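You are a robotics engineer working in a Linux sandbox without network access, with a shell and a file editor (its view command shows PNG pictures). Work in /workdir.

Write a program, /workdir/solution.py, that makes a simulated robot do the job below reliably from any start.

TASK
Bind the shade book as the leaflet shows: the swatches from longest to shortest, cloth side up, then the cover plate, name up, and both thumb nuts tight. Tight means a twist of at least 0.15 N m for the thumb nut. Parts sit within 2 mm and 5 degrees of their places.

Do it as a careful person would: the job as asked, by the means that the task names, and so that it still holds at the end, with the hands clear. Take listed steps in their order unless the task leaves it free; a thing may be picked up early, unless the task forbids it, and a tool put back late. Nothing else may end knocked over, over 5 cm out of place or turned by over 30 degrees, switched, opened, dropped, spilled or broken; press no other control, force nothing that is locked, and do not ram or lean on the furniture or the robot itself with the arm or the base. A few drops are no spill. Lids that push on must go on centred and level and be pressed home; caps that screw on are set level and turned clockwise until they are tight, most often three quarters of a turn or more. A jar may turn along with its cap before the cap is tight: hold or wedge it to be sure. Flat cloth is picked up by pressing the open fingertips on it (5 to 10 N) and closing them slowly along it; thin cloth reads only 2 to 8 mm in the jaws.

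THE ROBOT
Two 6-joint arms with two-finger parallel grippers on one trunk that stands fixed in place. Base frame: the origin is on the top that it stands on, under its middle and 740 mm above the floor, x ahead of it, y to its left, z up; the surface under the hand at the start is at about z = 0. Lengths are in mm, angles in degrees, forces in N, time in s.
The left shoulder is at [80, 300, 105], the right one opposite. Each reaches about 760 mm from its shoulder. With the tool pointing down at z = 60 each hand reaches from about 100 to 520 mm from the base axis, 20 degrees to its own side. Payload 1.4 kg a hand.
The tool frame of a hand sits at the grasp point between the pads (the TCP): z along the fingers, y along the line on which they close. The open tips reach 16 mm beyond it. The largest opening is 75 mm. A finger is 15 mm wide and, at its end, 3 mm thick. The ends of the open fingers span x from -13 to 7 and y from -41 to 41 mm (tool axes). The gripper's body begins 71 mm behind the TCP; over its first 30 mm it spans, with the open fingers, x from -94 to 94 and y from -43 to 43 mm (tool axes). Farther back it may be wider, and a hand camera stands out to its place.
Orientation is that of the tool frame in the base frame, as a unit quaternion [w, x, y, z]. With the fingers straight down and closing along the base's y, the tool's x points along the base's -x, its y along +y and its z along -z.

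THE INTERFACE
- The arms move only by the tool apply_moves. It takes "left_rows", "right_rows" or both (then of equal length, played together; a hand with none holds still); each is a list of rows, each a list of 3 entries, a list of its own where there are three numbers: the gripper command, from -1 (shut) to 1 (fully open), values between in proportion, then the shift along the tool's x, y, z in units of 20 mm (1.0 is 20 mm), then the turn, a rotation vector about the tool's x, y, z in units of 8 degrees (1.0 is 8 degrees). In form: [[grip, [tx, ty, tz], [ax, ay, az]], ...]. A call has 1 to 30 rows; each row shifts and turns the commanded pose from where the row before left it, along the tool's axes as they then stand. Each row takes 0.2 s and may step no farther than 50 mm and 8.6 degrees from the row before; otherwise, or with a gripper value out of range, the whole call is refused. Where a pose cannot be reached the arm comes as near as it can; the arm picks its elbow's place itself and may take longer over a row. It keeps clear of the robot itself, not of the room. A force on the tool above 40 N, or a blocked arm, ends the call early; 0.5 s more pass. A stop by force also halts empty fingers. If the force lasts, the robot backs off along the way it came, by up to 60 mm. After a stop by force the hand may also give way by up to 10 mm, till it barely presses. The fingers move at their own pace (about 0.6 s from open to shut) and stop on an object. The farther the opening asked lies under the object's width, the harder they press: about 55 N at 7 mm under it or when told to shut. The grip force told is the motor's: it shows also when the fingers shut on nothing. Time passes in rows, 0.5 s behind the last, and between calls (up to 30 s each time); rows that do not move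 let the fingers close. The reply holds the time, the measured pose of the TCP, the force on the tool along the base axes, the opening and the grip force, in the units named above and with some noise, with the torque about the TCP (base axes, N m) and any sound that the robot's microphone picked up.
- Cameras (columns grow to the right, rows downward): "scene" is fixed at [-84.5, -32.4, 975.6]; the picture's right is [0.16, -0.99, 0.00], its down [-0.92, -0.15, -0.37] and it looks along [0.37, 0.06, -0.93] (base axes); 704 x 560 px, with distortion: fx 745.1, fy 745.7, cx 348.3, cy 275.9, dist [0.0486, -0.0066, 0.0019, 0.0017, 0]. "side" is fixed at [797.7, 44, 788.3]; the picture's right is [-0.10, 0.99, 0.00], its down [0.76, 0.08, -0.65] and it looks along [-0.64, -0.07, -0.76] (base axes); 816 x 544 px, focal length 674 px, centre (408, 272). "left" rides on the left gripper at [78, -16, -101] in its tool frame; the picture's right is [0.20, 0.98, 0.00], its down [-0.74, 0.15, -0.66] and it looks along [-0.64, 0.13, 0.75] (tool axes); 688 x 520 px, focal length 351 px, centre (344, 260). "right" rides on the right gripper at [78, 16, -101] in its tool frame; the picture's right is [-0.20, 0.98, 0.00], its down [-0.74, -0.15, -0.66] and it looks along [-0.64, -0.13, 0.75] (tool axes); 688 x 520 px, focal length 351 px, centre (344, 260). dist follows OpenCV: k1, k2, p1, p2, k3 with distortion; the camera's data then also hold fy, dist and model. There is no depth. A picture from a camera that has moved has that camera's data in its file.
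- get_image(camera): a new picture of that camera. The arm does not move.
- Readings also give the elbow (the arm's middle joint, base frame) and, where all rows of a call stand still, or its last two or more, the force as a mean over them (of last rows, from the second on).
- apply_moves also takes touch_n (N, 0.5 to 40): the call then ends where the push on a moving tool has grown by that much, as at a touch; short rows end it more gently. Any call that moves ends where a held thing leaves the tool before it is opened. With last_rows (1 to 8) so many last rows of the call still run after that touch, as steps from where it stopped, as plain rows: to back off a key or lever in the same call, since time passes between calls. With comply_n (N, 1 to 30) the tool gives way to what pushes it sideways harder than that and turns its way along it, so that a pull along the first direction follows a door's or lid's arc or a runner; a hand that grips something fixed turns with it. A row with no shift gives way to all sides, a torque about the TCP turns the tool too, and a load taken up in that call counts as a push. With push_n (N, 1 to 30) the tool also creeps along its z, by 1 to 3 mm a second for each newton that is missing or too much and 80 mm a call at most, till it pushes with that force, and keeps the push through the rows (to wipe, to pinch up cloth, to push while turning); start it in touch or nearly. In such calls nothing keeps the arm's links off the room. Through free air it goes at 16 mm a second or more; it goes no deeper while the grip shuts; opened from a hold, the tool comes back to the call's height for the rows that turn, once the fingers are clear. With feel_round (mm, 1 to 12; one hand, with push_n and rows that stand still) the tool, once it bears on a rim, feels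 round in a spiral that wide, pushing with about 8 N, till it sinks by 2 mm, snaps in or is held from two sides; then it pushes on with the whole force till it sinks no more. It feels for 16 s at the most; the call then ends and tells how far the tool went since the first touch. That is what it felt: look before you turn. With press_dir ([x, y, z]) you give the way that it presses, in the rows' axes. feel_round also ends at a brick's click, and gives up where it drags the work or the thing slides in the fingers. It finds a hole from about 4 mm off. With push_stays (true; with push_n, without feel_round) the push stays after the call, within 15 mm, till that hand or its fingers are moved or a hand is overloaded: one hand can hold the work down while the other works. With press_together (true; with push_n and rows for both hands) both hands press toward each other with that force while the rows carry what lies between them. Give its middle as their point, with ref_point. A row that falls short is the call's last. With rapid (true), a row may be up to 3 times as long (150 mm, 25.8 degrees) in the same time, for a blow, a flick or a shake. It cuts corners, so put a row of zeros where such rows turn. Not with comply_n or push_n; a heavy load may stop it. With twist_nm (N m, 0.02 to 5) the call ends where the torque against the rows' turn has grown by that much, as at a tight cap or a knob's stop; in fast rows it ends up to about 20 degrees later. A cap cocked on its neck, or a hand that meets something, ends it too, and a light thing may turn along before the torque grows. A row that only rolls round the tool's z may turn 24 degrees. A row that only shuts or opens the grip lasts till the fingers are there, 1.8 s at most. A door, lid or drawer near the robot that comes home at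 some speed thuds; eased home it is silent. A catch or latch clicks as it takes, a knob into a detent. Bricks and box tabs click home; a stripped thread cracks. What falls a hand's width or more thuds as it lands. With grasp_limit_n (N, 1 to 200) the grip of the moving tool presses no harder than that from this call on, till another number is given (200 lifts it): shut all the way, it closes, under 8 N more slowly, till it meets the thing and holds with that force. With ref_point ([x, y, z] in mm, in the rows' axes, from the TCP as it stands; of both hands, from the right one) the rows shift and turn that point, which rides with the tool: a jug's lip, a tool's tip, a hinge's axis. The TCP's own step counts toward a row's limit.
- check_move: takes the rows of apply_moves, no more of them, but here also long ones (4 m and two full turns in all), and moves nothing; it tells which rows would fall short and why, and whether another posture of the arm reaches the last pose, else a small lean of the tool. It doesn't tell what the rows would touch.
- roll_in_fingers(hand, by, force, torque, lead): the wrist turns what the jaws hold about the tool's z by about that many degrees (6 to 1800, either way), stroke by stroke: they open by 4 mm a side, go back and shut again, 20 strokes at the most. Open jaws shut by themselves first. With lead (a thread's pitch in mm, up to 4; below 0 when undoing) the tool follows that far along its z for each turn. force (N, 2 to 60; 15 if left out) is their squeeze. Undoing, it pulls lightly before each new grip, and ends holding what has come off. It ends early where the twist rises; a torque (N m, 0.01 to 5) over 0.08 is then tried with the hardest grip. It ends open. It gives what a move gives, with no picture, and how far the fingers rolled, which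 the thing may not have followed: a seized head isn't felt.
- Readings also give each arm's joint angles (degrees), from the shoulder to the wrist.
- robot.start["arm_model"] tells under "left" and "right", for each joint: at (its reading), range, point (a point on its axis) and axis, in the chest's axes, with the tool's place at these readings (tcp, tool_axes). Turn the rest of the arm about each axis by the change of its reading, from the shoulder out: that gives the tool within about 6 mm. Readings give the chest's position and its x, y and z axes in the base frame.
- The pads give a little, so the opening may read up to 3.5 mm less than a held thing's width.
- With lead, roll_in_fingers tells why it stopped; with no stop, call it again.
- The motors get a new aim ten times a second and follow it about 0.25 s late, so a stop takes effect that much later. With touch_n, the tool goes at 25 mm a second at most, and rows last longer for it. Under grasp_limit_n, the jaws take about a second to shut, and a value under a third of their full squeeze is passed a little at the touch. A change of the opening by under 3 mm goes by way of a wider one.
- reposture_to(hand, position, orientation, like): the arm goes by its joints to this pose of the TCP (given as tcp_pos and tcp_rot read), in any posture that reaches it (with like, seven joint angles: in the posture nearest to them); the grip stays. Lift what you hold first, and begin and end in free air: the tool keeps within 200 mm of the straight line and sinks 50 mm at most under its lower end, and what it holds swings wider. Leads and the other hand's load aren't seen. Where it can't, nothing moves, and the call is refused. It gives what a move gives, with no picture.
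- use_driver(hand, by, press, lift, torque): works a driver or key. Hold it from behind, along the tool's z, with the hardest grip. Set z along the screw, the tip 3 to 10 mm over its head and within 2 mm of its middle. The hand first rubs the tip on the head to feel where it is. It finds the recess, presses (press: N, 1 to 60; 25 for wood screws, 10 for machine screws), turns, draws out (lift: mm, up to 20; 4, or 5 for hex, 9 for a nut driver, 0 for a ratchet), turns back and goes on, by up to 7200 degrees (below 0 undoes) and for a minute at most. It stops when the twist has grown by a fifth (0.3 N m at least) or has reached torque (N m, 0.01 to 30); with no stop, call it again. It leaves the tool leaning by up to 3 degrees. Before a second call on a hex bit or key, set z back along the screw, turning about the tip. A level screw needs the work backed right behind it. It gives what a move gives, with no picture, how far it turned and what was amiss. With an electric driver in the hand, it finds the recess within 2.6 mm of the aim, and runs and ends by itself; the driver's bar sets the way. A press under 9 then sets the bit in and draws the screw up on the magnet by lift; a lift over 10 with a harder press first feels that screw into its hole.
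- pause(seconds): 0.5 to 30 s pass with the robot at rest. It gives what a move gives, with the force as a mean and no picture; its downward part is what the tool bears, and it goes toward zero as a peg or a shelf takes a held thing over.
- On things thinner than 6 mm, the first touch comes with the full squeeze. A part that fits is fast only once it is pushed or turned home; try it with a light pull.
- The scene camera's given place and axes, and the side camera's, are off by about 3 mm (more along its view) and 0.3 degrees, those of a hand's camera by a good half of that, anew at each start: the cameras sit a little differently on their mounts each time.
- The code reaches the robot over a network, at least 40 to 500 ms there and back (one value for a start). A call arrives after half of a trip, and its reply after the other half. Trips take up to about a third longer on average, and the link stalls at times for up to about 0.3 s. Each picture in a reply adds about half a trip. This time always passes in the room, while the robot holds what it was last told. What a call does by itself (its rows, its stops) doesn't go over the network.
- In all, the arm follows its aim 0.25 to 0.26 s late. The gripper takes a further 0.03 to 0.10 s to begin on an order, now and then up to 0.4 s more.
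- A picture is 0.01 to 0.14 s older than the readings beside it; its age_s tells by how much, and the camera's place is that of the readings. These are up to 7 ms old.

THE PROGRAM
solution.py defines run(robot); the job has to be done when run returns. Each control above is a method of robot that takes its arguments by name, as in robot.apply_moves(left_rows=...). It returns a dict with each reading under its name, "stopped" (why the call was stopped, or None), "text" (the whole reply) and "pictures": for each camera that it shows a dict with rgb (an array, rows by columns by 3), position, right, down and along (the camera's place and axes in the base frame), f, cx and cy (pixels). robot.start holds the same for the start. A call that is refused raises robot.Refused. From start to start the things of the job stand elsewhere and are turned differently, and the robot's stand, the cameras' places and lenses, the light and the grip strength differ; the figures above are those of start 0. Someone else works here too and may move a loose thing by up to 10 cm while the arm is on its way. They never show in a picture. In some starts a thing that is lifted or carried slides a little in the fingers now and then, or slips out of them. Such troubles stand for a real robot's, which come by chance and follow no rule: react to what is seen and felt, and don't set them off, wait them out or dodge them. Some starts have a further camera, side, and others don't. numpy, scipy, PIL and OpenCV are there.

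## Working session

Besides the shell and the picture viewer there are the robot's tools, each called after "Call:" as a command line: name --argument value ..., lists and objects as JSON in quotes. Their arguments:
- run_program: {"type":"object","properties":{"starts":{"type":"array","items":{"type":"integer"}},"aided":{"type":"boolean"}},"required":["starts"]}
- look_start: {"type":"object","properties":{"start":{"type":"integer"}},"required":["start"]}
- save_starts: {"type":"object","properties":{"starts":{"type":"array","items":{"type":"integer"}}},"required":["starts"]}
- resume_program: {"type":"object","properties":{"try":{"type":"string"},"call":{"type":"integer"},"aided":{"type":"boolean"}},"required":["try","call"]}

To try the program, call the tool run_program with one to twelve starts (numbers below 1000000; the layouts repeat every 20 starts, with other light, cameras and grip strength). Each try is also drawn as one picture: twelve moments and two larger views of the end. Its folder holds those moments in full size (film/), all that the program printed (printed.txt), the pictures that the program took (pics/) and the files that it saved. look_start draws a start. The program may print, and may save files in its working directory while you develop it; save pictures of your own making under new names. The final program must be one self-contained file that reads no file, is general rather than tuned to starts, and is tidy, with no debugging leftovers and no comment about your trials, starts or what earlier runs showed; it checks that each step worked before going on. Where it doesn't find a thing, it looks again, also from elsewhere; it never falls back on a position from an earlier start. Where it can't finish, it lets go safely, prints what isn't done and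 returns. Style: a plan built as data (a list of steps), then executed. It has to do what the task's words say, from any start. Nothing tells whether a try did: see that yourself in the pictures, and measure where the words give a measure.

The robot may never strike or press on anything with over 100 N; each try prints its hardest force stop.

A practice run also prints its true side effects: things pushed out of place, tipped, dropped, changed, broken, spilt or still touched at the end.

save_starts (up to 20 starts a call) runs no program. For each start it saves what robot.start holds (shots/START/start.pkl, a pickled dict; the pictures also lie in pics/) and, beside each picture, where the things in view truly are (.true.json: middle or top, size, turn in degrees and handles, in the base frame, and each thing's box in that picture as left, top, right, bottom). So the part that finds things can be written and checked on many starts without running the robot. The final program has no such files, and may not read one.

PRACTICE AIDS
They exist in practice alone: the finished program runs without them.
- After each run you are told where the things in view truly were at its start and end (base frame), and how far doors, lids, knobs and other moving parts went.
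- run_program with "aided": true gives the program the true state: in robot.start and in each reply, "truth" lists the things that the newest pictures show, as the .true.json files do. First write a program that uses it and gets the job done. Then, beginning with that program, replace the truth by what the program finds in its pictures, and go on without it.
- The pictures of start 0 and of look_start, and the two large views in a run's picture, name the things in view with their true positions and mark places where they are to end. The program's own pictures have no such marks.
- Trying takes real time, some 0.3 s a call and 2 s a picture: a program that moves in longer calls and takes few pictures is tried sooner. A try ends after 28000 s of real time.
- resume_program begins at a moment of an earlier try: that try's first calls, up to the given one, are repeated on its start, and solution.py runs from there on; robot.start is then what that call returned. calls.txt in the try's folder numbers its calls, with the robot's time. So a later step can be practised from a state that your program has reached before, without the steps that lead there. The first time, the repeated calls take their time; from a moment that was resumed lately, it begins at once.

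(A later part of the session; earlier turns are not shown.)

```bash
cd /workdir/src; sed -n 155,215p p2_vision.py; cat p3_arm.py
```

```text
    def shows_its_colour(self, view):
        """Whether the picture shows, where the plate lies, its own colour rather than another plate's."""
        colours = [CLASS.get(name, CLASS['white']) for name in LENGTH]
        own = CLASS.get(self.name, CLASS['white'])
        X = carry(self.T, self.patches[self.patches[:, 3] == own, :3])
        features = feature(view.sample(view.project(X)[None]))[0, view.shows(X)]
        return max(colours, key=lambda k: likeness(features, k).sum()) == own

    def tipped(self, T, roll, pitch):
        """The pose T turned about the plate's middle."""
        return T @ moved(np.eye(4), np.radians([0, 0, 0, roll, pitch, 0]), np.array([self.middle, 0, 0]))


class Back(Body):
    def __init__(self):
        super().__init__('back', [], patch(-209, 51, -35, 35, 0, 'back'), [[-209, -35, -BACK_THICKNESS, 51, 35, 0]])


class Posts(Body):
    """The bright threaded ends of both posts, in the back's frame."""

    def __init__(self):
        super().__init__('posts', [], [], [[x - 2.5, -2.5, 0, x + 2.5, 2.5, POST_HEIGHT] for x in (-HOLE_X, HOLE_X)])

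    def edges_from(self, eye):
        rows = []
        for x in (-HOLE_X, HOLE_X):
            centre = np.array([x, 0, POST_HEIGHT - 2.5])
            sight = unit(centre - eye)
            across = unit(np.cross(sight, UP))
            for side in (-1, 1):
                for dz in np.arange(-7.5, -2, 0.75):
                    rows.append([*(centre + dz * UP + side * 2.43 * across), *UP, *(-side * across), CLASS['brass'], -1, 0])
            for a in np.linspace(-0.7, 0.7, 9):
                out = np.cross(across, sight) * np.cos(a) + across * np.sin(a)
                rows.append([*(centre + 2.9 * out), *np.cross(out, sight), *-out, CLASS['brass'], -1, 0])
        return np.array(rows)


class Board(Body):
    def __init__(self):
        edges = rectangle(-159.8, 159.8, -329.8, 329.8, 0, 'wood', 6)
        boxes = [[-160, -330, -BOARD_TOP, 160, 330, 0], [-120, -44, 0, 110, 44, 7], [-144, -20, 0, 134, 20, 7]]
        for name, (x, y) in RISERS.items():
            for middle in (x - LENGTH[name] / 2 + 18.6, x + LENGTH[name] / 2 - 13.3):
                edges += rectangle(middle - 5, middle + 5, y - 16, y + 16, RISER_HEIGHT, 'riser', 2.6)
                boxes.append([middle - 5, y - 16, 0, middle + 5, y + 16, RISER_HEIGHT])
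        around = [(-200, -165, -330, 330), (-160, 160, -380, -335), (-160, 160, 335, 380)]
        super().__init__('board', edges, patch(-160, 160, -330, 330, 0, 'wood', 12)
                         + [p for area in around for p in patch(*area, -BOARD_TOP, 'table', 12)], boxes)

    def cradle(self):
        return self.T @ pose(t=(CRADLE, 0, BACK_THICKNESS))

    def risers(self, plate):
        x, y = RISERS[plate.name]
        return self.T @ pose(t=(x + LENGTH[plate.name] / 2 - HEAD, y, RISER_HEIGHT + plate.thickness))


class Nut(Body):
    PARTS = ((NUT_RADIUS, -NUT_TOP, NUT_TOP), (COLLAR_RADIUS, -NUT_BOTTOM, -NUT_TOP))


# ---------------------------------------------------------------- moving

FRICTION = np.radians([0.45, 1.4, 0.9, 0.95, 0.9, 0.75])  # how far each joint trails its command
OPEN = 75.0
SELF_ROOM = 18.0  # what the hand keeps from the robot itself where it can
HAND_RADIUS, WRIST_RADIUS = 125.0, 75.0  # what the hand's axis and the arm's joints keep from the wall
SHOULDER = np.eye(6)[1]


class Drift:
    """What an arm's readings miss, learnt from pictures by a Kalman filter.

    The state: the joints' offsets, the sag of shoulder and elbow, the place of the world's frame,
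    and last a rest that fades as the arm moves on.
    """
    REST = spread((0.9, 0.9, 0.9, 0.2, 0.2, 0.2))
    PRIOR = block_diag(np.diag(np.radians([0.7, 1.2, 1.2, 2, 1.5, 1.5, 0.06, 0.08]) ** 2), spread((7, 7, 2, 0.3, 0.3, 0.3)), REST)

    def __init__(self, chain):
        self.chain, self.state, self.covariance, self.seen_at = chain, np.zeros(20), self.PRIOR.copy(), np.zeros(6)
        self.state[6:8] = np.radians(0.12)

    def kept(self, q):
        return 0.9 * np.exp(-np.abs(q - self.seen_at).max() / np.radians(8))

    def design(self, q, kept=1.0):
        T, J, points = self.chain.forward(q)
        elbow, wrist = (points[2:4, :2] - points[1, :2]) @ unit(points[3, :2] - self.chain.foot) / 100
        world = np.eye(6)
        world[:3, 3:] = np.cross(np.eye(3), T[:3, 3] - [300, 0, 0]).T
        return np.c_[J, J[:, 1] * (1.25 * elbow + 1.9 * wrist - 7), J[:, 2] * (1.9 * (wrist - elbow) - 4.5), world, kept * np.eye(6)]

    def error(self, q):
        return self.design(q, self.kept(q)) @ self.state

    def arrive(self, q):
        """Moves the filter to these joint angles; gives the covariance of the tool's pose there."""
        fade = np.r_[np.ones(14), np.full(6, self.kept(q))]
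        self.state, self.covariance, self.seen_at = self.state * fade, self.covariance * np.outer(fade, fade), q
        self.covariance[14:, 14:] += (1 - fade[-1] ** 2) * self.REST
        return self.design(q) @ self.covariance @ self.design(q).T

    def learn(self, step, covariance):
        H = self.design(self.seen_at)
        before = H @ self.covariance @ H.T
        gain = self.covariance @ H.T @ np.linalg.inv(before)
        self.state = self.state + gain @ step
        self.covariance = self.covariance - gain @ (before - covariance) @ gain.T


class Arm:
    """One arm, commanded joint by joint. Poses are true ones: the readings with their drift put right."""

    def __init__(self, robot, side, start):
        self.robot, self.side, self.sign = robot, side, 1 if side == 'left' else -1
        self.chain = Chain(start['arm_model'][side], np.array(start['chest position']))
        self.drift = Drift(self.chain)
        self.read(start)
        self.command, self.opening = self.joints, self.gap
        self.camera, self.calibrated = inv(self.reading) @ View(start['pictures'][side]).T, False
        self.kick = np.radians([0.8, 2.0, 1.3, 1.0, 1.0, 0.9])
        self.load, self.hold = None, np.eye(4)
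        self.parked = self.located = False
        self.wall = -abs(self.chain.foot[1]) - 2 * HAND_RADIUS  # taken to be close until the board is found

    def read(self, reply):
        w, x, y, z = reply[self.side + '_tcp_rot']
        self.reading = pose(Rotation.from_quat([x, y, z, w]).as_matrix(), reply[self.side + '_tcp_pos'])
        self.joints = np.radians(reply[self.side + '_joint angles'])[Chain.JOINTS]
        self.gap = float(reply[self.side + '_finger_gap'])
        self.torque = np.array(reply[self.side + '_ft_torque'])
        self.place = {key: list(reply[f'{self.side}_{name}']) for key, name in
                      (('position', 'tcp_pos'), ('orientation', 'tcp_rot'), ('like', 'joint angles'))}

    def tool(self):
        return moved(self.reading, self.drift.error(self.joints), self.reading[:3, 3])

    def held(self):
        return self.tool() @ self.hold

    def spans(self, thing):
        """Whether the fingers stand as far apart as this thing is wide."""
        return thing.width - 5 < self.gap < thing.width + 3

    def solve(self, T, near=None, leaning=False):
        q = self.chain.solve(raised(T, -3), near, True) if near is None else near
        for _ in range(2):
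            if q is not None:
                q = self.chain.solve(moved(T, -self.drift.error(q), T[:3, 3]), q, leaning)
        return q

    def joints_for(self, T, near=None):
        q = self.solve(T, near, True)
        if q is None:
            raise Trouble(f'the {self.side} hand cannot reach {np.round(T[:3, 3])}')
        return q

    def suits(self, T, opening, need, bend=42.0):
        """Whether the arm reaches T with its elbow well bent, clear of the wall, and with this much room from the robot itself."""
        q = self.solve(T) if np.linalg.norm(T[:2, 3] - self.chain.foot) < 620 else None
        return (q is not None and q[2] > np.radians(bend) and self.self_room(q, opening) > need
                and min(backed(T, 95)[1, 3] - HAND_RADIUS, self.chain.forward(q)[2][:, 1].min() - WRIST_RADIUS) > self.wall)

    def self_room(self, q, opening=None, shifts=np.zeros((1, 3))):
        """How far the hand, shifted by each of the shifts, is from the robot's own foot, shoulder, upper arm and trunk."""
        T, _, points = self.chain.forward(q)
        half = (opening or (self.gap if self.load else self.opening)) / 2
        balls = np.array([(74, -17 * self.sign, -116, 46)] + [(x, side * y, z, radius) for side in (-1, 1) for x, y, z, radius in (
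            (-2, half, 0, 35), (-9, half + 6, -58, 47), (-36, half + 11, 9, 17), (-66, half + 26, -31, 18),
            (4, 46, -94, 22), (-62, 18, -91, 59))])
        X, turret, upper = carry(T, balls[:, :3]) + shifts[:, None], rot(UP * q[0]), unit(points[2] - points[1])
        boxes = ((X - points[0] * [1, 1, 0], (12, 85, 48)), ((X - points[1]) @ turret + [22, 0, 14], (33, 18, 25)), (X, (35, 35, 900)),
                 ((X - points[1]) @ np.c_[np.cross(turret[:, 1], upper), turret[:, 1], upper] - UP * 130, (21, 2, 143)))
        return (outside(np.array([np.abs(Y) - size for Y, size in boxes])) - balls[:, 3]).min((0, 2)).squeeze()

    def rows(self, path, split=True):
        rows, now = [], self.chain.forward(self.command)[0]
        grip = float(np.clip(self.opening / OPEN * 2 - 1, -1, 1))
        for q in path:
            goal = self.chain.forward(q)[0]
            shift, turn = goal[:3, 3] - now[:3, 3], rotvec(now[:3, :3].T @ goal[:3, :3])
            n = int(max(np.linalg.norm(shift) / 45, np.degrees(np.linalg.norm(turn)) / 8.3) * split) + 1
            for i in range(n):
                axes = now[:3, :3] @ rot(turn * i / n)
                rows.append([grip, (axes.T @ shift / n / 20).tolist(), (np.degrees(turn) / n / 8).tolist()])
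            now = goal
        return rows

    def reaches(self, path):
        """Asks the robot whether it can follow the path."""
        picks = np.unique(np.linspace(0, len(path) - 1, 30).round().astype(int))
        return 'short' not in self.robot.check_move(**{self.side + '_rows': self.rows([path[i] for i in picks], False)})['text']

    def play(self, path, slack=2 * FRICTION + np.radians(2.5), **options):
        """Commands the joint vectors one after the other, a row each unless the step is too long.

        Where the joints end more than the slack off, the arm has fallen short: its command then starts afresh.
        """
        rows, self.parked = self.rows(path), False
        for i in range(0, len(rows), 30):
            reply = self.robot.apply_moves(**{self.side + '_rows': rows[i:i + 30]}, **options)
            self.read(reply)
            if reply['stopped']:
                self.command = self.joints
                raise Stopped(reply['stopped'])
        self.command = path[-1].copy()
        if (np.abs(self.joints - self.command) > slack).any():
            note('resync', self.side, np.degrees(self.command - self.joints))
            with contextlib.suppress(self.robot.Refused):
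                self.read(self.robot.reposture_to(hand=self.side, **self.place))
            self.command = self.joints
        if self.load and not self.spans(self.load):
            raise Trouble(f'the {self.load.name} slipped from the fingers')

    def set_opening(self, opening, **options):
        self.opening = opening
        self.play([self.command], **options)

    def straight(self, T, step):
        """The joint vectors along the straight line to T."""
        q = self.joints
        A, B = self.chain.forward(q)[0], self.chain.forward(self.joints_for(T, q))[0]
        shift, turn = B[:3, 3] - A[:3, 3], rotvec(B[:3, :3] @ A[:3, :3].T)
        n, path = int(max(np.linalg.norm(shift) / step, np.degrees(np.linalg.norm(turn)) / 6)) + 1, []
        for k in np.arange(1, n + 1) / n:
            q = self.chain.solve(moved(A, np.r_[shift, turn] * k, A[:3, 3]), q, True)
            if q is None:
                raise Trouble(f'the {self.side} hand has no straight way to {np.round(T[:3, 3])}')
            path.append(q)
        return path

    def glide(self, T, step=8.0):
        """Moves in a straight line, each joint's command leading by its friction."""
        path = self.straight(T, step)
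        lead = FRICTION * np.clip((path[-1] - self.joints) / np.radians(0.6), -1, 1)
        self.play([q + lead for q in path] + [path[-1] + lead])

    def follow(self, poses):
        """Moves through the poses, a row each, each joint's command leading by its friction."""
        path = list(itertools.accumulate(poses, lambda q, T: self.joints_for(T, q), initial=self.joints))
        lead = FRICTION * np.clip(np.diff(path, axis=0) / np.radians(0.15), -1, 1)
        self.play([*(path[1:] + lead), path[-1] + lead[-1]], np.inf)

    def settle(self, T, way=None):
        """Moves to T and shakes the joints, ever less, into the middle of their friction bands."""
        way = way or self.straight(T, 20)
        q = way[-1]
        shake = [q + FRICTION * a for a in (-2.0, 1.8, -1.6, 1.4, -1.2, 1.0, -0.8, 0.6)]
        shake = [np.clip(s, *(self.chain.limits + np.radians([-2, 2])).T) for s in shake] + [q]
        for path in (way + shake, shake):
            self.play(path, 0.6 * FRICTION + np.radians(0.25))
            if (self.command == q).all():
                return

    def kept_clear(self, T, near, need):
        """The joint angles for the reading T, moved outward as far as the hand needs to keep clear of the robot."""
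        outward, best = unit([*(T[:2, 3] - self.chain.foot), 0]), (-np.inf, None)
        for out in range(0, 130, 5):
            q = self.chain.solve(pose(t=outward * out) @ T, near, True)
            near = self.chain.solve_place(T[:3, 3] + outward * out, near) if q is None else q
            if near is not None:
                best = max(best, (self.self_room(near), near), key=lambda b: b[0])
            if near is None or best[0] > need:
                break
        if best[1] is None:
            raise Trouble(f'the {self.side} hand has no way past {np.round(T[:3, 3])}')
        return best[1]

    def column(self, q, rise):
        """The joint vectors from q upward."""
        T, way, own = self.chain.forward(q)[0], [q], self.self_room(q)
        for dz in np.linspace(0, rise, int(max(0.0, rise) / 18 + 1.9))[1:]:
            way.append(self.kept_clear(raised(T, dz), way[-1], min(SELF_ROOM, own - 6 + 0.3 * dz)))
        return way

    def way_to(self, T, height):
        """Up to the height, across by the joints without sinking, and down to T."""
        way, down = self.column(self.joints, height - self.tool()[2, 3]), self.column(self.joints_for(T), height - T[2, 3])
        a, b = way[-1], down[-1]
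        A, B = (self.chain.forward(q)[0] for q in (a, b))
        n = int(max(np.linalg.norm(B[:3, 3] - A[:3, 3]) / 35, np.degrees(np.abs(b - a).max()) / 7)) + 2
        for k in (1 - np.cos(np.arange(1, n) * np.pi / n)) / 2:
            q = a + (b - a) * k
            between = self.chain.forward(q)[0]
            between[2, 3] = A[2, 3] + (B[2, 3] - A[2, 3]) * k
            way.append(self.kept_clear(between, q, min(SELF_ROOM, self.self_room(a) + 100 * k, self.self_room(b) + 100 * (1 - k)) - 1))
        return way[1:] + down[::-1]

    def travel(self, T, height):
        self.settle(T, self.way_to(T, height))

    def let_go(self, rise):
        self.load = None
        self.set_opening(min(OPEN, self.gap + 20))
        self.glide(raised(self.tool(), rise), 12)

    def park(self, bearing=30.0, radius=300.0):
        spot = self.chain.foot + radius * np.array([np.cos(np.radians(bearing)), self.sign * np.sin(np.radians(bearing))])
        spot[1] = max(spot[1], self.wall + HAND_RADIUS)
        axes = hand_axes(bearing_of(spot - self.chain.foot), 10)
        self.play(self.way_to(pose(axes, (*spot, 140)), 105), FRICTION + np.radians(0.6))
        self.parked = bearing

    def nudge(self, change):
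        """Steps joints by a fraction of a degree with one short pulse, whose strength adapts."""
        before, active = self.joints, np.abs(change) > np.radians(0.06)
        way = np.sign(change) * active
        self.play([before, before + way * (self.kick + 1.2 * np.abs(change)), before + change * active])
        gone = (self.joints - before) * way
        self.kick += active * np.clip(0.6 * (np.abs(change) - gone), -np.radians(0.25), np.radians(0.15))
        self.kick += active * (gone < np.radians(0.05)) * np.radians(0.1)
        self.kick = np.clip(self.kick, 0.8 * FRICTION, 3.5 * FRICTION)

    def lower(self, depth):
        """Sinks by the shoulder alone, so that the other joints stay stuck where they are."""
        q = self.joints
        change = -depth / self.chain.forward(q)[1][2, 1]
        n = int(abs(depth) / 3) + 1
        self.play([q + SHOULDER * (np.sign(change) * FRICTION[1] + change * k / n) for k in range(1, n + 1)])

    def descend(self, T):
        """Glides down to T, puts right what it missed sideways, and presses on if it is still too high."""
        self.glide(T, 6)
        miss = (T - self.tool())[:3, 3] * [1, 1, 0]
        if np.linalg.norm(miss) > 2.5:
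            self.glide(pose(t=0.3 * miss) @ T, 2)
        self.sink_to(T[2, 3])

    def sink_to(self, z):
        """Presses on with the shoulder until the tool is down at this height."""
        for attempt in range(3):
            left = self.tool()[2, 3] - z
            if left < 1:
                return
            if attempt == 0:
                self.lower(left)
            else:
                self.play([self.command - SHOULDER * min(left, 5) / self.chain.forward(self.joints)[1][2, 1]])

    def lowered(self, depth):
        """The rigid motion that `lower` makes."""
        _, J, _ = self.chain.forward(self.joints)
        return moved(np.eye(4), J[:, 1] * -depth / J[2, 1], self.tool()[:3, 3])

    def miss(self, goal, span):
        """How far the load will be from the goal once it is lowered to it: x, y, and the turn as a length."""
        T = self.lowered(self.held()[2, 3] - goal[2, 3]) @ self.held()
        return np.r_[goal[:2, 3] - T[:2, 3], np.radians((yaw_of(goal) - yaw_of(T) + 180) % 360 - 180) * span]

    def trim(self, goal, span):
        """Brings the load over the goal by small steps of the wrist; tells whether it got there."""
        for attempt in range(7):
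            error = self.miss(goal, span)
            if np.hypot(*error[:2]) + abs(error[2]) < 0.4 + 0.06 * attempt:
                return True
            T, J, _ = self.chain.forward(self.joints)
            lever = (T @ self.hold)[:3, 3] - T[:3, 3]
            J = np.vstack([(J[:3] + np.cross(J[3:].T, lever).T)[:2], J[5] * (span or 100)])[:, 3:]
            self.nudge(np.r_[0, 0, 0, np.linalg.solve(J.T @ J + 100 * np.eye(3), J.T @ error)])
        return False

    def poise(self, goal, span, rise):
        """Gets nearer to where `lower` takes the load to the goal; tells whether it is there, with next to no move."""
        error, height = self.miss(goal, span), self.held()[2, 3] - goal[2, 3]
        off = np.hypot(*error[:2]) + abs(error[2])
        note('hover', error, height, np.degrees(rotvec(self.held()[:3, :3] @ goal[:3, :3].T)))
        if off > 5 or angle((self.lowered(height) @ self.held())[:3, 2], goal[:3, 2]) > 3 or not rise - 11 < height < rise + 20:
            self.settle(inv(self.lowered(rise)) @ goal @ inv(self.hold))
            return False
        return self.trim(goal, span) and off < 1.2

    def scrub(self, width):
        """Circles the wrist while the shoulder keeps pressing, so that a hole slips over the post that it rests on."""
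        middle = self.command
        turns = np.arange(16) * np.pi / 4
        reach = FRICTION[3:] + np.array([width, width, 0.6 * width]) / 165
        self.play([middle + np.r_[0, 0, 0, reach * [np.cos(a), np.sin(a), np.cos(1.5 * a)]] for a in turns] + [middle])

    def swivel(self, point, pinch, lean, start, end, opening, **options):
        """Sets the opening, then turns the hand from one heading to another about the upright through the point.

        The pinch stays on the point. The joints take up their friction first, so that the turn itself is a clean one.
        """
        q, path = self.joints, []
        for heading in np.linspace(start, end, int(abs(end - start) / 7.5) + 2):
            R = hand_axes(heading, lean)
            q = self.joints_for(pose(R, point - R @ pinch), q)
            path.append(q)
        lead = FRICTION * np.clip(np.gradient(path, axis=0) / np.radians(0.15), -1, 1)
        self.opening, path = opening, list(path + lead)
        self.play([self.command, path[0]])
        self.play(path[1:] + path[-1:] * 3, **options)
```

```bash
cd /workdir/src; cat p4_job.py
```

```text
# ---------------------------------------------------------------- the scene

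TABLE = (40.0, 640.0, -560.0, 560.0)
TRAVEL_HEIGHT = 98.0
NUT_PINCH = np.array([-1.5, 0.0, 10.5])  # where a nut's head sits between the pads
POSTS = {'far': HOLE_X, 'near': -HOLE_X}
ARM_BEARINGS = (30, 50, 5)  # where the arms are parked for one look of the scene camera after another
SEARCH_POINTS = [(x, side * y) for side in (-1, 1) for x, y in (
    (120, 400), (260, 430), (450, 420), (290, 290), (130, 190), (150, 30), (320, 110), (470, 160))]


@functools.cache
def hand_outline(opening):
    """Points on the hand, in the tool's frame, and the room that each should keep."""
    points = []
    for z in (14.7, 11, 7, 2, -4, -10, -20, -30, -40, -52):
        thickness, far = np.interp(-z, (-14.7, 8, 52), (2.7, 7, 36)), -6.3 - 0.82 * (14.7 - z)
        points += [(x, side * (opening / 2 + y), z) for x in np.linspace(far, 5.5, 5) for y in (0, thickness) for side in (-1, 1)]
    points += [(x, y, z) for x, z in ((-94, -71), (-45, -71), (10, -71), (94, -88)) for y in (-43, 0, 43)]
    points = np.array(points)
    return points, np.interp(-points[:, 2], (-14.7, -11, 0, 60), (0, 1.2, 3, 9))


def lean_for(hold):
    """The lean at which the hand holds its load upright."""
    return float(np.degrees(np.arctan2(-hold[0, 2], -hold[2, 2])))


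class Scene:
    """What is known of the things on the table, and the looks that keep it up to date."""

    def __init__(self, robot):
        self.robot = robot
        self.arms = [Arm(robot, side, robot.start) for side in ('right', 'left')]
        self.board, self.back, self.posts = Board(), Back(), Posts()
        self.plates = {name: Plate(name) for name in LENGTH}
        self.fixtures = Body('table and trunk', [], [], [[-300, -900, -50, 900, 900, 0], [-45, -45, 0, 45, 45, 900]])
        self.leaflet = Body('leaflet', [], [], [[0, -245, 0, 20, 245, 320]])
        self.known, self.stack, self.mounted = [], [], {}
        self.scene_fix = np.eye(4)

    def forget(self, thing):
        self.known = [body for body in self.known if body is not thing]
        self.mounted = {post: nut for post, nut in self.mounted.items() if nut is not thing}
        thing.landmark = False

    def others(self, thing):
        return [body for body in (*self.known, self.fixtures, self.leaflet) if body is not thing]

    def hand_room(self, tool, opening, but, shifts=np.zeros((1, 3))):
        """How far the hand, shifted by each of the shifts, is from everything but one thing, beyond its margins."""
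        (points, margins), others = hand_outline(opening), self.others(but)
        points = carry(tool, points)
        free, reach = room(points, others) - margins, np.linalg.norm(shifts, axis=1).max()
        near = free <= free.min() + 2 * reach
        return (room((points[near] + shifts[:, None]).reshape(-1, 3), others).reshape(len(shifts), -1) - margins[near]).min(1).squeeze()

    def clear_for(self, arm):
        for other in self.arms:
            if other is not arm and other.parked != ARM_BEARINGS[0]:
                other.park(ARM_BEARINGS[0])

    def picture(self, camera):
        return View(self.robot.get_image(camera=camera)['pictures'][camera])

    def overview(self, bearing=ARM_BEARINGS[0]):
        """The scene camera's picture, with the arms out of the way."""
        for arm in self.arms:
            if arm.parked != bearing:
                arm.park(bearing)
        view = self.picture('scene')
        view.T = self.scene_fix @ view.T
        return view

    def close_views(self, point, distance):
        """Looks at a point with a hand's camera, from one side after another; yields the pictures."""
        for arm in sorted(self.arms, key=lambda a: np.linalg.norm(point[:2] - a.chain.foot)):
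            for turn in (0, -55, 55):
                for back, lean in itertools.product((distance, 70), (15, 0, 30, -15, -30, 42)):
                    tool = backed(pose(hand_axes(bearing_of(point[:2] - arm.chain.foot) + turn, lean), point), back)
                    if arm.suits(tool, OPEN, SELF_ROOM) and self.hand_room(tool, OPEN, None) > 10:
                        self.clear_for(arm)
                        arm.opening = OPEN
                        arm.travel(tool, TRAVEL_HEIGHT)
                        yield self.look(arm)
                        break

    def searching(self):
        """Yields picture after picture to find something in: the scene camera's first, then the hands' from all round."""
        for bearing in ARM_BEARINGS:
            yield self.overview(bearing)
        if 'side' in self.robot.start['pictures']:
            yield self.picture('side')
        for x, y in SEARCH_POINTS:
            yield from itertools.islice(self.close_views(np.array([x, y, 0.0]), 170), 1)

    def lay_out(self, T):
        self.board.T = T
        self.back.T = self.posts.T = self.board.cradle()
        self.leaflet.T = T @ pose(rot([0, np.radians(28), 0]), (172, 0, -BOARD_TOP))
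        for plate in self.plates.values():
            plate.T = self.board.risers(plate)

    def survey(self):
        """Finds the board, and which plates lie on their risers."""
        view, plates = self.overview(), list(self.plates.values())
        best, found = 0.45, None
        for T in candidates(view, self.back, TABLE, BOARD_TOP + BACK_THICKNESS, range(-88, 90, 4)):
            self.lay_out(T @ pose(t=(-CRADLE, 0, -BACK_THICKNESS)))
            things = (self.board, *plates)
            for reaches in ((10, 7, 4), (4, 3, 2)):
                share = Fit(view, things, things, {things: spread((6, 6, 4, 0.3, 0.3, 2))}, reaches).share()
            if share > best:
                best, found = share, self.board.T
        if found is None:
            raise Trouble('the board is not in sight')
        self.lay_out(level(*found[:2, 3], BOARD_TOP, yaw_of(found)))
        self.scene_fix = self.board.T @ inv(found) @ self.scene_fix
        view.T = self.board.T @ inv(found) @ view.T
        self.known = [self.board, self.back, self.posts, *plates]
        for arm in self.arms:
            arm.wall = carry(self.board.T, [0, -WALL, 0])[1]
        note('survey', best, self.board.T[:3, 3], yaw_of(self.board.T))
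        self.review(view)

    def review(self, view, but=None):
        """Checks in the scene camera's picture that the waiting plates still lie where they did."""
        for plate in self.plates.values():
            if plate in self.known and plate not in self.stack and plate is not but:
                before = plate.T
                fit = Fit(view, self.known, [plate], {plate: spread((3, 3, 0.1, 0.1, 0.1, 2))}, (6, 4, 2))
                if fit.sought.get(plate, 0) < 40 or (fit.share() > 0.55 and np.abs(fit.step * [1, 1, 0, 0, 0, 80]).max() < 1.3):
                    plate.T = before
                    continue
                note('review', plate.name, fit.share(), fit.step)
                plate.landmark = False
                if fit.share() < 0.55:
                    self.forget(plate)
                    if not self.spot(view, plate):
                        plate.T = before
                        self.known.append(plate)

    def fit_plate(self, view, plate, guesses, doubt, reaches):
        """Fits a plate that may lie anyhow on top of the rest, from each of the guesses.

        Gives how many of its edge points the best fit has matched, and their share of those in sight.
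        """
        best = (0.0, 0.0, plate.T)
        for plate.T in guesses:
            Fit(view, [], [plate], {plate: doubt}, reaches)
            fit = Fit(view, [], [plate], {plate: doubt}, (4, 3, 2))
            if plate.T[2, 2] > 0 and fit.total() > best[0] and plate.shows_its_colour(view):
                best = fit.total(), fit.share(), plate.T
        total, share, plate.T = best
        return total, share

    def spot(self, view, plate):
        """Searches the scene camera's whole picture for a plate, and lets it come to rest on what lies below.

        The cover's outline is the same both ways round: it is taken not to have turned about since it was last seen.
        """
        yaws = yaw_of(plate.T) + np.arange(-84, 85, 6) if plate.name == 'cover' else range(0, 360, 6)
        guesses = [pose(t=unit(view.eye - T[:3, 3]) * rise) @ plate.tipped(T, roll, 0)
                   for T in candidates(view, plate, TABLE, 28, yaws, [self.leaflet], 4)
                   for rise, roll in ((0, 0), (25, 0), (8, -25), (8, 25), (8, -50), (8, 50))]
        before = plate.T
        if self.fit_plate(view, plate, guesses, spread((5, 5, 6, 10, 10, 5)), (7, 5, 3))[0] < 0.4 * len(plate.edges):
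            plate.T = before
            return False
        ray, under = unit(plate.T[:3, 3] - view.eye), plate.underside()
        below = [body for body in self.others(plate) if body is not self.posts]
        shift = next((s for s in range(-40, 40) if room(under + s * ray, below).min() < 0), 0)
        plate.T, plate.landmark = pose(t=shift * ray) @ plate.T, False
        self.known.append(plate)
        note('spot', plate.name, plate.T[:3, 3], np.degrees(rotvec(plate.T[:3, :3])), shift)
        return True

    def calibrate(self, arm, view):
        """Finds where the hand's camera sits from where it shows the fingertips."""
        tips, best = Fingertips(arm.gap), 0.55
        for offset in [(0, 0, 0), (0, 2.5, 0), (0, -2.5, 0), (2, 0, 2), (-2, 0, -2)]:
            tips.T = arm.reading @ pose(t=offset)
            share = Fit(view, [], [tips], {tips: spread((3, 3, 3, 0.01, 0.01, 0.01))}, (12, 8, 5, 3, 2)).share()
            if share > best:
                best, arm.camera, arm.calibrated = share, inv(tips.T) @ view.T, share > 0.75

    def look(self, arm):
        """Takes a picture with the hand's camera and finds from it where the hand and its load truly are."""
        arm.read(self.robot.pause(seconds=0.5))
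        view = self.picture(arm.side)
        if not arm.calibrated and arm.gap > 60:
            self.calibrate(arm, view)
        doubt = arm.drift.arrive(arm.joints)
        view.T, view.pivot = arm.tool() @ arm.camera, arm.tool()[:3, 3]
        view.cover_gripper(arm.tool(), arm.gap)
        if arm.load:
            self.see_load(arm, view)
        guess, scenery = view.T, [body for body in self.known if body.landmark]
        fit = Fit(view, self.known, scenery, {view: doubt}, (8, 5, 3, 2))
        if not arm.located or (fit.share() < 0.45 and sum(fit.sought.values()) > 150):
            view.T = guess
            aim_by_colour(view, scenery)
            Fit(view, self.known, scenery, {view: spread((6, 6, 6, 3, 3, 3))}, (12, 8, 5))
            step, view.T = motion(guess, view.T, view.pivot), guess
            wider = Fit(view, self.known, scenery, {view: doubt}, (5, 3, 2), step)
            if wider.total() > max(90, fit.total()):
                fit = wider
        view.sure = fit.share() > 0.45 and fit.total() > (20 if arm.located else 90)
        view.fit = fit
        if view.sure:
            arm.drift.learn(fit.step, np.linalg.inv(fit.information))
            arm.located = True
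        view.T = arm.tool() @ arm.camera
        if arm.load:
            arm.load.T = arm.held()
        return view

    def see_load(self, arm, view):
        """Finds how the load lies in the fingers."""
        load, tool, pinch = arm.load, arm.tool(), carry(arm.tool(), NUT_PINCH)
        close = (0.4, 0.3, 0.4, 0.5, 1, 0.5) if isinstance(load, Nut) else (3, 1, 3, 3, 4, 2)
        trials = [(close, 0, 0)] + [((3, 1, 3, 3, 6, 2), dx, turn) for dx in (0, -7, 7) for turn in (0, -10, 10, -22, 22)]
        best, found = 0.0, None
        for sigmas, dx, turn in trials:
            load.T = moved(tool @ arm.hold, np.r_[tool[:3, 0] * dx, tool[:3, 1] * np.radians(turn)], pinch)
            share = Fit(view, [], [load], {load: spread(sigmas, tool[:3, :3], load.pivot - pinch)}, (12, 8, 5, 3, 2)).share()
            if share > best:
                best, found = share, load.T
            if best > 0.75:
                break
        view.held = best
        if best < 0.45:
            raise Trouble(f'the {load.name} is not seen in the fingers')
        load.T, arm.hold = found, inv(tool) @ found

    def refit_book(self, view):
        """The back has some play in its cradle: finds where it lies now."""
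        book = (self.back, self.posts, *self.stack, *self.mounted.values())
        Fit(view, self.known, [body for body in self.known if body.landmark],
            {view: spread((0.5, 0.5, 0.5, 0.1, 0.1, 0.1)), book: spread((0.7, 0.7, 0.01, 0.01, 0.01, 0.25))}, (4, 3, 2))
        note('book', (inv(self.board.cradle()) @ self.back.T)[:3, 3], yaw_of(self.back.T) - yaw_of(self.board.T))

    def align(self, arm, meet, span, holds):
        """Hovers with the load over a pose in the back's frame, so that lowering it takes it there; gives that pose."""
        for _ in range(6):
            view = self.look(arm)
            if not view.sure:
                raise Trouble('the board is not seen from over the posts')
            if not holds():
                raise Trouble(f'the {arm.load.name} has slid in the fingers')
            self.refit_book(view)
            if arm.poise(self.back.T @ meet, span, 15):
                break
        return self.back.T @ meet

    def thread(self, arm, meet, span, sunk, holds):
        """Slips the load over the posts, whose tips it reaches at the pose `meet` in the back's frame, by more than `sunk`.

        `holds` tells whether the load still lies in the fingers well enough for that.
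        """
        arm.travel(raised(self.back.T @ meet, 16) @ inv(arm.hold), TRAVEL_HEIGHT + 4)
        for _ in range(4):
            goal = self.align(arm, meet, span, holds)
            arm.lower(arm.held()[2, 3] - goal[2, 3] + 11)
            for width in (1.5, 3.0, None):
                note('in', (inv(goal) @ arm.held())[:3, 3], np.degrees(rotvec(arm.held()[:3, :3])))
                if arm.held()[2, 3] < goal[2, 3] - sunk:
                    return
                if width:
                    arm.scrub(width)
            arm.settle(raised(goal, 16) @ inv(arm.hold))
        raise Trouble(f'the {arm.load.name} does not go on')
```

```bash
cd /workdir/src; cat p5_plates.py p7_plan.py dbg.py
```

```text
# ---------------------------------------------------------------- the plates

Grasp = collections.namedtuple('Grasp', 'cost arm x lean hold opening direct', defaults=[None] * 6)
EASY = 140.0  # a grasp that costs less is tried before the plate is dragged to a better place
DRAG_OPENING, DRAG_DEPTH = 36.0, 8.0


def plate_hold(plate, x, aside, lean, under):
    """The tool's pose on a plate, with the fingertips reaching so far under its underside."""
    tip = FINGER_END * np.cos(np.radians(lean)) + 5.8 * abs(np.sin(np.radians(lean)))
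    return pose(hand_axes(0, lean), (x, aside, tip - plate.thickness - under))


def pressing(plate, T, turn, lean):
    """The tool's pose with both fingertips on the lower half of a plate that lies at T."""
    R, point = hand_axes(yaw_of(T) + turn, lean), carry(T, [plate.middle, np.clip(-40 * T[2, 1], -12, 12), 0])
    return pose(R, point - R[:, 2] * FINGER_END + UP * 6 * (abs(T[2, 1]) + abs(R[2, 0])))


def slide(plate, bearing, bodies):
    """The poses, 5 mm apart, that a plate sinks into as it is dragged along, until something stops it."""
    start, path, depths = plate.T, [], np.arange(-3, 5, 0.75)
    while len(path) < 36:
        plate.T = pose(t=5 * level(0, 0, 0, bearing)[:3, 0]) @ plate.T
        X = plate.underside()
        inside = room((X[:, None] - np.outer(depths, UP)).reshape(-1, 3), bodies).reshape(len(X), -1) < 0
        if inside[:, 0].any():
            break
        middle, free = X.mean(0), np.where(inside.any(1), depths[inside.argmax(1) - 1], depths[-1])
        rises = np.c_[np.ones(len(X)), np.cross(X - middle, UP)[:, :2]]
        step = linprog([1, 0, 0], -rises, free, bounds=[(-5, 1.5), (-0.15, 0.15), (-0.15, 0.15)]).x
        if step is None:
            break
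        plate.T = moved(plate.T, np.r_[0, 0, step, 0], middle)
        path.append(plate.T)
    plate.T = start
    return path


class PlateWork:
    """Takes a plate from wherever it lies and slips it on the posts."""

    def __init__(self, scene):
        self.scene, self.misses, self.drags = scene, collections.defaultdict(list), collections.Counter()

    def seat(self, plate):
        """Where the plate belongs."""
        return raised(self.scene.back.T, sum(p.thickness for p in self.scene.stack) + plate.thickness)

    def find(self, plate):
        scene = self.scene
        for i, view in enumerate(scene.searching()):
            if scene.spot(view, plate):
                if i < len(ARM_BEARINGS):
                    scene.review(view, but=plate)
                if self.inspect(plate, view.eye):
                    return
                scene.forget(plate)
        raise Trouble(f'the {plate.name} plate is not in sight')

    def inspect(self, plate, eye):
        """Looks closely at a plate that a camera at `eye` has spotted, to tell its height and tilt."""
        point = carry(plate.T, [plate.middle / 2 - 15, 0, 0])
        guesses = [pose(t=unit(point - eye) * shift) @ plate.tipped(plate.T, roll, 0)
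                   for shift in (0, -9, 9, -20) for roll in (0, -18, 18, -36, 36)]
        for view in itertools.islice(self.scene.close_views(point, 80), 3):
            _, share = self.scene.fit_plate(view, plate, guesses, spread((5, 5, 5, 8, 8, 4)), (14, 10, 6))
            note('inspect', share, plate.T[:3, 3], np.degrees(rotvec(plate.T[:3, :3])))
            if share > 0.62:
                below = self.scene.others(plate)
                plate.T = raised(plate.T, next((dz for dz in range(5) if room(plate.underside() + UP * dz, below).min() > -0.7), 0))
                return True
            plate.T = guesses[0]
        return False

    def grasp(self, plate, limit=np.inf):
        """The best way to take the plate, if one costs less than the limit; a direct one can go straight on to the posts."""
        scene, tried, spots = self.scene, self.misses[plate], {-8.0, 14.0, *np.arange(-32.0, plate.tail + 10, -22)}
        options = [(abs(lean - 14) + 0.2 * abs(x + 8) + 0.5 * (OPEN - opening) + abs(aside)
                    + 25 * sum(abs(x - t[0]) < 15 for t in tried) + 15 * sum(abs(lean - t[1]) < 8 for t in tried)
                    - 0.02 * arm.sign * (plate.T[1, 3] - scene.back.T[1, 3]), arm, x, lean, opening, aside)
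                   for arm in scene.arms for x in spots for lean in (-20, -10, 0, 7, *range(14, 37, 3))
                   for opening, aside in ((OPEN, 0), (66, 0), (66, -2.5), (66, 2.5))]

        @functools.cache
        def depth(x, lean):
            unders = np.array([3.5, 2, 1, 0, -1, -2])
            free = scene.hand_room(plate.T @ plate_hold(plate, x, 0, lean, 0), plate.width + 1, plate, np.outer(-unders, plate.T[:3, 2]))
            return unders[free > 0].max(initial=-np.inf)

        places = {'here': (plate.T, 45), 'posts': (self.seat(plate), 60 - self.seat(plate)[2, 3] + scene.back.T[2, 3]),
                  'risers': (scene.board.risers(plate), 30)}

        @functools.cache
        def reached(arm, x, lean, place):
            T, rise = places[place]
            return all(arm.suits(raised(T, dz) @ plate_hold(plate, x, 0, lean, 3.5), OPEN, 8, 48) for dz in (0, rise))

        best, loose = Grasp(limit), [p for p in scene.others(plate) if isinstance(p, Plate) and p not in scene.stack]
        for cost, arm, x, lean, opening, aside in sorted(options, key=lambda o: o[0]):
            if cost > best.cost:
                break
            under = depth(x, lean)
            direct = x > -40 and under > 1.5
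            cost += max(0, 2 - under) * (10 + 0.5 * abs(lean))
            if cost + 60 * (not direct) >= best.cost:
                continue
            tool = plate.T @ plate_hold(plate, x, aside, lean, under)
            cost += 45 * (room(carry(raised(tool, -4), hand_outline(opening)[0]), loose).min() < 0)
            cramped = max(0.0, 0.5 * (under > 3) - scene.hand_room(tool, opening + 2, plate))
            if cramped < 6 and cost + 12 * cramped + 60 * (not direct) < best.cost and reached(arm, x, lean, 'here'):
                direct = direct and reached(arm, x, lean, 'posts')
                cost += 12 * cramped + 60 * (not direct)
                if cost < best.cost and (direct or reached(arm, x, lean, 'risers')):
                    best = Grasp(cost, arm, x, lean, plate_hold(plate, x, aside, lean, min(3.5, under + 2)), opening, direct)
        return best

    def drag_along(self, plate, path):
        """An arm and the poses of its tool that drag the plate along the path, or None."""
        scene = self.scene
        for lean, arm, turn in itertools.product((10, 25, -10, 35), sorted(
                scene.arms, key=lambda a: np.linalg.norm(plate.T[:2, 3] - a.chain.foot)), (90, -90)):
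            poses = [pressing(plate, T, turn, lean) for T in (plate.T, *path)]
            if (all(arm.suits(raised(T, dz), DRAG_OPENING, 10) for T in (poses[0], poses[-1]) for dz in (0, 30))
                    and all(scene.hand_room(T, DRAG_OPENING, plate) > 0 for T in poses)):
                return arm, poses
        return None

    def shortest_drag(self, plate, limit):
        """The shortest drag after which a grasp costs less than the limit, or None."""
        start = plate.T
        slides = [slide(plate, yaw_of(start) + turn, self.scene.others(plate)) for turn in range(0, 360, 30)]
        for path in sorted((s[:n] for s in slides for n in {6, 10, 14, 20, 27, len(s) - 1} if 4 < n < len(s)), key=len):
            plate.T = path[-2]
            better, plate.T = self.grasp(plate, limit), start
            drag = better.arm and self.drag_along(plate, path)
            if drag:
                note('  drag', len(path), bearing_of((path[-1] - start)[:3, 3]), tilt_of(path[-2]), better.cost)
                return drag
        return None

    def drag(self, plate, arm, poses):
        """Presses two fingertips on the plate and draws it along."""
        scene, planned = self.scene, plate.T
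        scene.clear_for(arm)
        arm.opening = DRAG_OPENING
        arm.travel(raised(poses[0], 28), TRAVEL_HEIGHT)
        self.see(arm, plate)
        poses = [plate.T @ inv(planned) @ poses[0], *poses[1:]]
        scene.forget(plate)
        arm.descend(poses[0])
        arm.follow([raised(T, -DRAG_DEPTH) for T in poses])
        note('dragged', (arm.tool() - poses[-1])[:3, 3])
        arm.glide(raised(arm.tool(), 35), 12)

    def see(self, arm, plate):
        doubt = spread((3, 3, 1.5, 1, 1, 2) if plate.landmark else (3, 3, 3, 3, 2, 2))
        if Fit(self.scene.look(arm), self.scene.known, [plate], {plate: doubt}, (8, 5, 3, 2)).share() < 0.5:
            self.scene.forget(plate)
            raise Trouble(f'the {plate.name} plate is not where it was')

    def straddle(self, arm, plate, hold):
        """Brings the open fingers down on both sides of a plate that lies with room around it."""
        for _ in range(3):
            self.see(arm, plate)
            off = (inv(plate.T) @ arm.tool() - hold)[:3, 3]
            if np.hypot(*off[:2]) < 5 and off[2] < 36:
                break
            arm.settle(plate.T @ raised(hold, 26))
        plate.landmark = False
        arm.descend(plate.T @ hold)

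    def ease_over(self, arm, plate, hold):
        """Does the same for a plate that lies awkwardly: the fingertips come down true, and close in while they press on."""
        arm.hold = pose(t=UP * FINGER_END)
        for _ in range(5):
            self.see(arm, plate)
            if arm.poise(plate.T @ hold @ arm.hold, 15, 24):
                break
        plate.landmark = False
        arm.lower(arm.held()[2, 3] - (plate.T @ hold @ arm.hold)[2, 3] + 1)
        for spare in (9, 5, 2):
            arm.set_opening(plate.width + spare)
            note('easing', spare, (inv(plate.T) @ arm.tool() - hold)[:3, 3], arm.gap)
            arm.sink_to((plate.T @ hold)[2, 3])

    def pick(self, plate, grasp):
        scene, (cost, arm, x, lean, hold, opening, direct) = self.scene, grasp
        note('grasp', cost, arm.side, x, lean, hold[:3, 3], opening, direct, 'tilt', tilt_of(plate.T))
        scene.clear_for(arm)
        arm.opening = opening
        arm.travel(raised(plate.T @ hold, 26 if arm.located else 55), TRAVEL_HEIGHT)
        (self.straddle if direct and tilt_of(plate.T) < 8 else self.ease_over)(arm, plate, hold)
        arm.hold = inv(arm.tool()) @ plate.T
        note('closing', inv(arm.hold)[:3, 3] - hold[:3, 3])
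        if carry(inv(arm.hold), [(dx, 0, FINGER_END) for dx in (-6, 6)])[:, 2].min() < -0.5:
            arm.set_opening(0)
        missed = arm.opening or not arm.spans(plate)
        if missed or not direct:
            self.misses[plate].append((x, lean))
        if missed:
            scene.forget(plate)
            arm.set_opening(opening)
            raise Trouble(f'the fingers missed the {plate.name} plate')
        pinch, along = carry(arm.hold, [x, 0, 0]), arm.hold[:3, 0]
        arm.load, arm.hold = plate, moved(arm.hold, np.r_[0, -pinch[1], 0, np.cross(along, along * [1, 0, 1])], pinch)

    def put_back(self, arm):
        """Lays the held plate on its own risers, from where it can be taken afresh."""
        scene, plate = self.scene, arm.load
        home = scene.board.risers(plate)
        arm.glide(raised(arm.tool(), max(0.0, TRAVEL_HEIGHT - arm.tool()[2, 3])), 12)
        scene.look(arm)
        height = arm.tool()[2, 3] + max(0.0, 68 - plate.underside()[:, 2].min())
        arm.travel(raised(home, 24) @ inv(arm.hold), height)
        scene.look(arm)
        arm.descend(home @ inv(arm.hold))
        note('put back', (inv(home) @ arm.held())[:3, 3], np.degrees(rotvec(arm.held()[:3, :3])))
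        plate.T = level(*arm.held()[:2, 3], home[2, 3], yaw_of(arm.held()))
        self.misses.pop(plate, None)
        arm.let_go(30)

    def in_place(self, plate):
        off = (inv(self.seat(plate)) @ plate.T)[:3, 3]
        return np.hypot(*off[:2]) < 3 and off[2] < 2.5 and abs(yaw_of(inv(self.seat(plate)) @ plate.T)) < 3

    def slip_on(self, arm):
        scene, plate = self.scene, arm.load
        meet = level(0, 0, POST_HEIGHT + plate.thickness - 1)
        scene.thread(arm, meet, HOLE_X, 4, lambda: arm.suits(raised(scene.back.T @ meet, 12) @ inv(arm.hold), plate.width, 0, 36))
        low = raised(self.seat(plate), 3) @ inv(arm.hold)
        arm.glide(low, 5)
        arm.sink_to(low[2, 3] + 2)
        note('down', (inv(self.seat(plate)) @ arm.held())[:3, 3], np.degrees(rotvec(arm.held()[:3, :3])))
        arm.let_go(TRAVEL_HEIGHT - arm.tool()[2, 3])
        plate.T = self.seat(plate)
        view = scene.look(arm)
        share = Fit(view, scene.known, [plate], {plate: spread((3, 3, 3, 2, 2, 2))}, (8, 5, 3, 2)).share()
        note('placed', share, (inv(self.seat(plate)) @ plate.T)[:3, 3], np.degrees(rotvec(plate.T[:3, :3])))
        if share < 0.5 or not self.in_place(plate):
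            scene.forget(plate)
            raise Trouble(f'the {plate.name} plate does not lie in its place')
        return view

    def bind(self, name):
        scene, plate, view = self.scene, self.scene.plates[name], None
        for _ in range(6):
            if plate not in scene.known:
                self.find(plate)
            if self.in_place(plate):
                plate.T, plate.landmark = self.seat(plate), True
                scene.stack.append(plate)
                return scene.refit_book(view) if view else None
            grasp = self.grasp(plate)
            drag = grasp.cost > EASY + 25 * self.drags[plate] and self.shortest_drag(plate, min(grasp.cost - 20, EASY))
            if drag:
                self.drags[plate] += 1
                self.drag(plate, *drag)
            elif grasp.arm:
                self.pick(plate, grasp)
                view = self.slip_on(grasp.arm) if grasp.direct else self.put_back(grasp.arm)
            else:
                scene.forget(plate)
                raise Trouble(f'no hand can get at the {plate.name} plate')
        raise Trouble(f'the {plate.name} plate does not come to lie where a hand can take it to the posts')


# ---------------------------------------------------------------- the plan

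PLAN = [('survey',), *(('bind', name) for name in LENGTH), ('fasten', 'far'), ('fasten', 'near'), ('retighten', 'far')]
ATTEMPTS = 8


class Job:
    def __init__(self, robot):
        self.scene = Scene(robot)
        self.plates, self.nuts = PlateWork(self.scene), NutWork(self.scene)
        self.actions = {'survey': self.scene.survey, 'bind': self.plates.bind, 'fasten': self.nuts.fasten,
                        'retighten': self.nuts.fasten}
        self.mishaps = (Trouble, robot.Refused, np.linalg.LinAlgError)

    def attempt(self, action, *what):
        """Tells whether the step got done; after each mishap it starts afresh."""
        for _ in range(ATTEMPTS):
            try:
                self.actions[action](*what)
                return True
            except self.mishaps as mishap:
                print(action, *what, '-', mishap)
                note('TROUBLE', action, what, mishap)
                self.stand_clear()
        return False

    def stand_clear(self):
        """Puts down what the hands hold and takes them out of the way."""
        for arm in self.scene.arms:
            for step in (self.put_back, self.put_back, self.let_go, Arm.park):
                try:
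                    if not arm.parked:
                        step(arm)
                except self.mishaps as mishap:
                    print('clearing the', arm.side, 'hand -', mishap)
                    note('TROUBLE clearing', mishap)

    def put_back(self, arm):
        if arm.load and arm.spans(arm.load):
            (self.nuts if isinstance(arm.load, Nut) else self.plates).put_back(arm)

    def let_go(self, arm):
        load, arm.load = arm.load, None
        if load:
            self.scene.forget(load)
            if arm.spans(load):
                here = arm.tool() @ arm.hold
                arm.glide(raised(arm.tool(), floor_under(here[:3, 3], self.scene.known) + 12 - here[2, 3]), 6)
        if arm.opening < max(arm.gap - 5, 1):
            arm.let_go(20)


def run(robot):
    job = Job(robot)
    for i, step in enumerate(PLAN):
        if not job.attempt(*step):
            print('Not done:', '; '.join(' '.join(step) for step in PLAN[i:]))
            break
        checkpoint(job, step)
    else:
        print('The book is bound and both nuts are tight.')
    job.stand_clear()


# ---- dev only
import pickle as _pk, traceback as _tb, time as _time
np.set_printoptions(precision=2, suppress=True, linewidth=200)
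_LOG=[]; _OUT=open('out.txt','w'); _N=[0]; _LAST={}; _MOVES=[]
def note(*a):
    print(f'[{_N[0]}|p{len(_LOG)-1}|{_LAST.get("r",{}).get("t",0):.0f}s]',*[round(float(x),2) if isinstance(x,float) else x for x in a],file=_OUT,flush=True)
class _Spy:
    def __init__(s,r): s.r=r; s.Refused=r.Refused; s.start=r.start
    def __getattr__(s,n):
        f=getattr(s.r,n)
        def g(**k):
            o=f(**k); _N[0]+=1
            if n=='get_image':
                p=dict(o['pictures'][k['camera']],rgb=None); _LOG.append(dict(tag=str(_N[0]),cam=k['camera'],pic=p,truth=o.get('truth'),r=_LAST.get('r')))
            elif 'left_tcp_pos' in o:
                _LAST['r']={a:b for a,b in o.items() if a not in('pictures','text','truth')}
                _MOVES.append((_N[0],n,k,_LAST['r']))
                if o.get('stopped'): note('STOP',n,o['stopped'])
                extra=[l for l in o['text'].split('\n') if not l.startswith(('left','right','chest','t:','stopped','truth'))]
                if extra: note('TEXT',extra)
            elif 'short' in o.get('text',''): note('CHECK',o['text'][-150:])
            return o
        return g
_look=Scene.look
def _look2(self,arm,*a,**k):
    _cur=len(_LOG)
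    try: v=_look(self,arm,*a,**k)
    finally:
        if len(_LOG)>_cur: _LOG[-1].update(T=arm.tool()@arm.camera,bodies=[(b.name,b.T.copy()) for b in self.known],tool=arm.tool(),load=arm.load.name if arm.load else None,hold=arm.hold.copy(),camera=arm.camera,gap=arm.gap)
    f=v.fit; sd=np.sqrt(np.diag(np.linalg.inv(f.information)))[:3]
    note('  look',arm.side[0],'' if v.sure else 'UNSURE',arm.tool()[:3,3].round(1),'d',f.step[:3].round(1),np.degrees(f.step[3:]).round(1),'sd',sd.round(2),' '.join(f'{b.name[:3]}{f.matched[b]:.0f}/{n}' for b,n in f.sought.items() if n>8),
         *(['held',v.held,inv(arm.hold)[:3,3].round(1) if not isinstance(arm.load,Nut) else arm.hold[:3,3].round(1),round(lean_for(arm.hold),1),'gap',arm.gap] if arm.load else []))
    return v
Scene.look=_look2
def _bodies(sc): return [sc.board,sc.back,sc.posts,sc.leaflet,*sc.plates.values()]
def checkpoint(job,label=''):
    sc=job.scene
    nuts=list({id(b):b for b in [*sc.known,*[a.load for a in sc.arms]] if isinstance(b,Nut)}.values())
    B=_bodies(sc)+nuts; ix=lambda b:None if b is None else [id(x) for x in B].index(id(b))
    st=dict(_START[0]); st['pictures']={c:dict(p,rgb=np.zeros((2,2,3))) for c,p in st['pictures'].items()}
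    _pk.dump(dict(start=st,T=[{k:v for k,v in vars(b).items() if k in('T','landmark','turned','twist','torques')} for b in B],known=[ix(b) for b in sc.known],stack=[ix(b) for b in sc.stack],mounted={k:ix(b) for k,b in sc.mounted.items()},fix=sc.scene_fix,n=_N[0],
        arms=[({k:v for k,v in vars(a).items() if k not in('robot','chain','drift','load')},{k:v for k,v in vars(a.drift).items() if k!='chain'},ix(a.load)) for a in sc.arms]),open(f'state_{_N[0]}.pkl','wb'))
    note('CHECKPOINT',_N[0],label)
def restore(robot,path):
    S=_pk.load(open(path,'rb')); robot.start=_START[0]=S['start']; job=Job(robot); sc=job.scene; B=_bodies(sc); B+=[Nut() for _ in S['T'][len(B):]]; _N[0]=S['n']
    for b,T in zip(B,S['T']): vars(b).update(T)
    sc.known,sc.stack=([B[i] for i in S[k]] for k in('known','stack')); sc.mounted={k:B[i] for k,i in S['mounted'].items()}; sc.scene_fix=S['fix']
    for a,(v,d,l) in zip(sc.arms,S['arms']): vars(a).update(v); vars(a.drift).update(d); a.load=None if l is None else B[l]
    return job
_sc=Job.stand_clear
def _sc2(self): _sc(self); checkpoint(self,'clear')
Job.stand_clear=_sc2
_ov=Scene.overview
def _ov2(self,*a):
    v=_ov(self,*a); _LOG[-1].update(T=v.T.copy(),bodies=[(b.name,b.T.copy()) for b in self.known]); return v
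Scene.overview=_ov2
_run=run; _START=[None]
def run(robot):
    t=_time.time(); _START[0]=robot.start
    try: _run(_Spy(robot))
    except Exception: _tb.print_exc(file=_OUT); print('CRASH',_tb.format_exc()[-200:])
    note('real',_time.time()-t,'cpu',_time.process_time())
    _pk.dump((_MOVES,_LOG),open('log.pkl','wb'))
```

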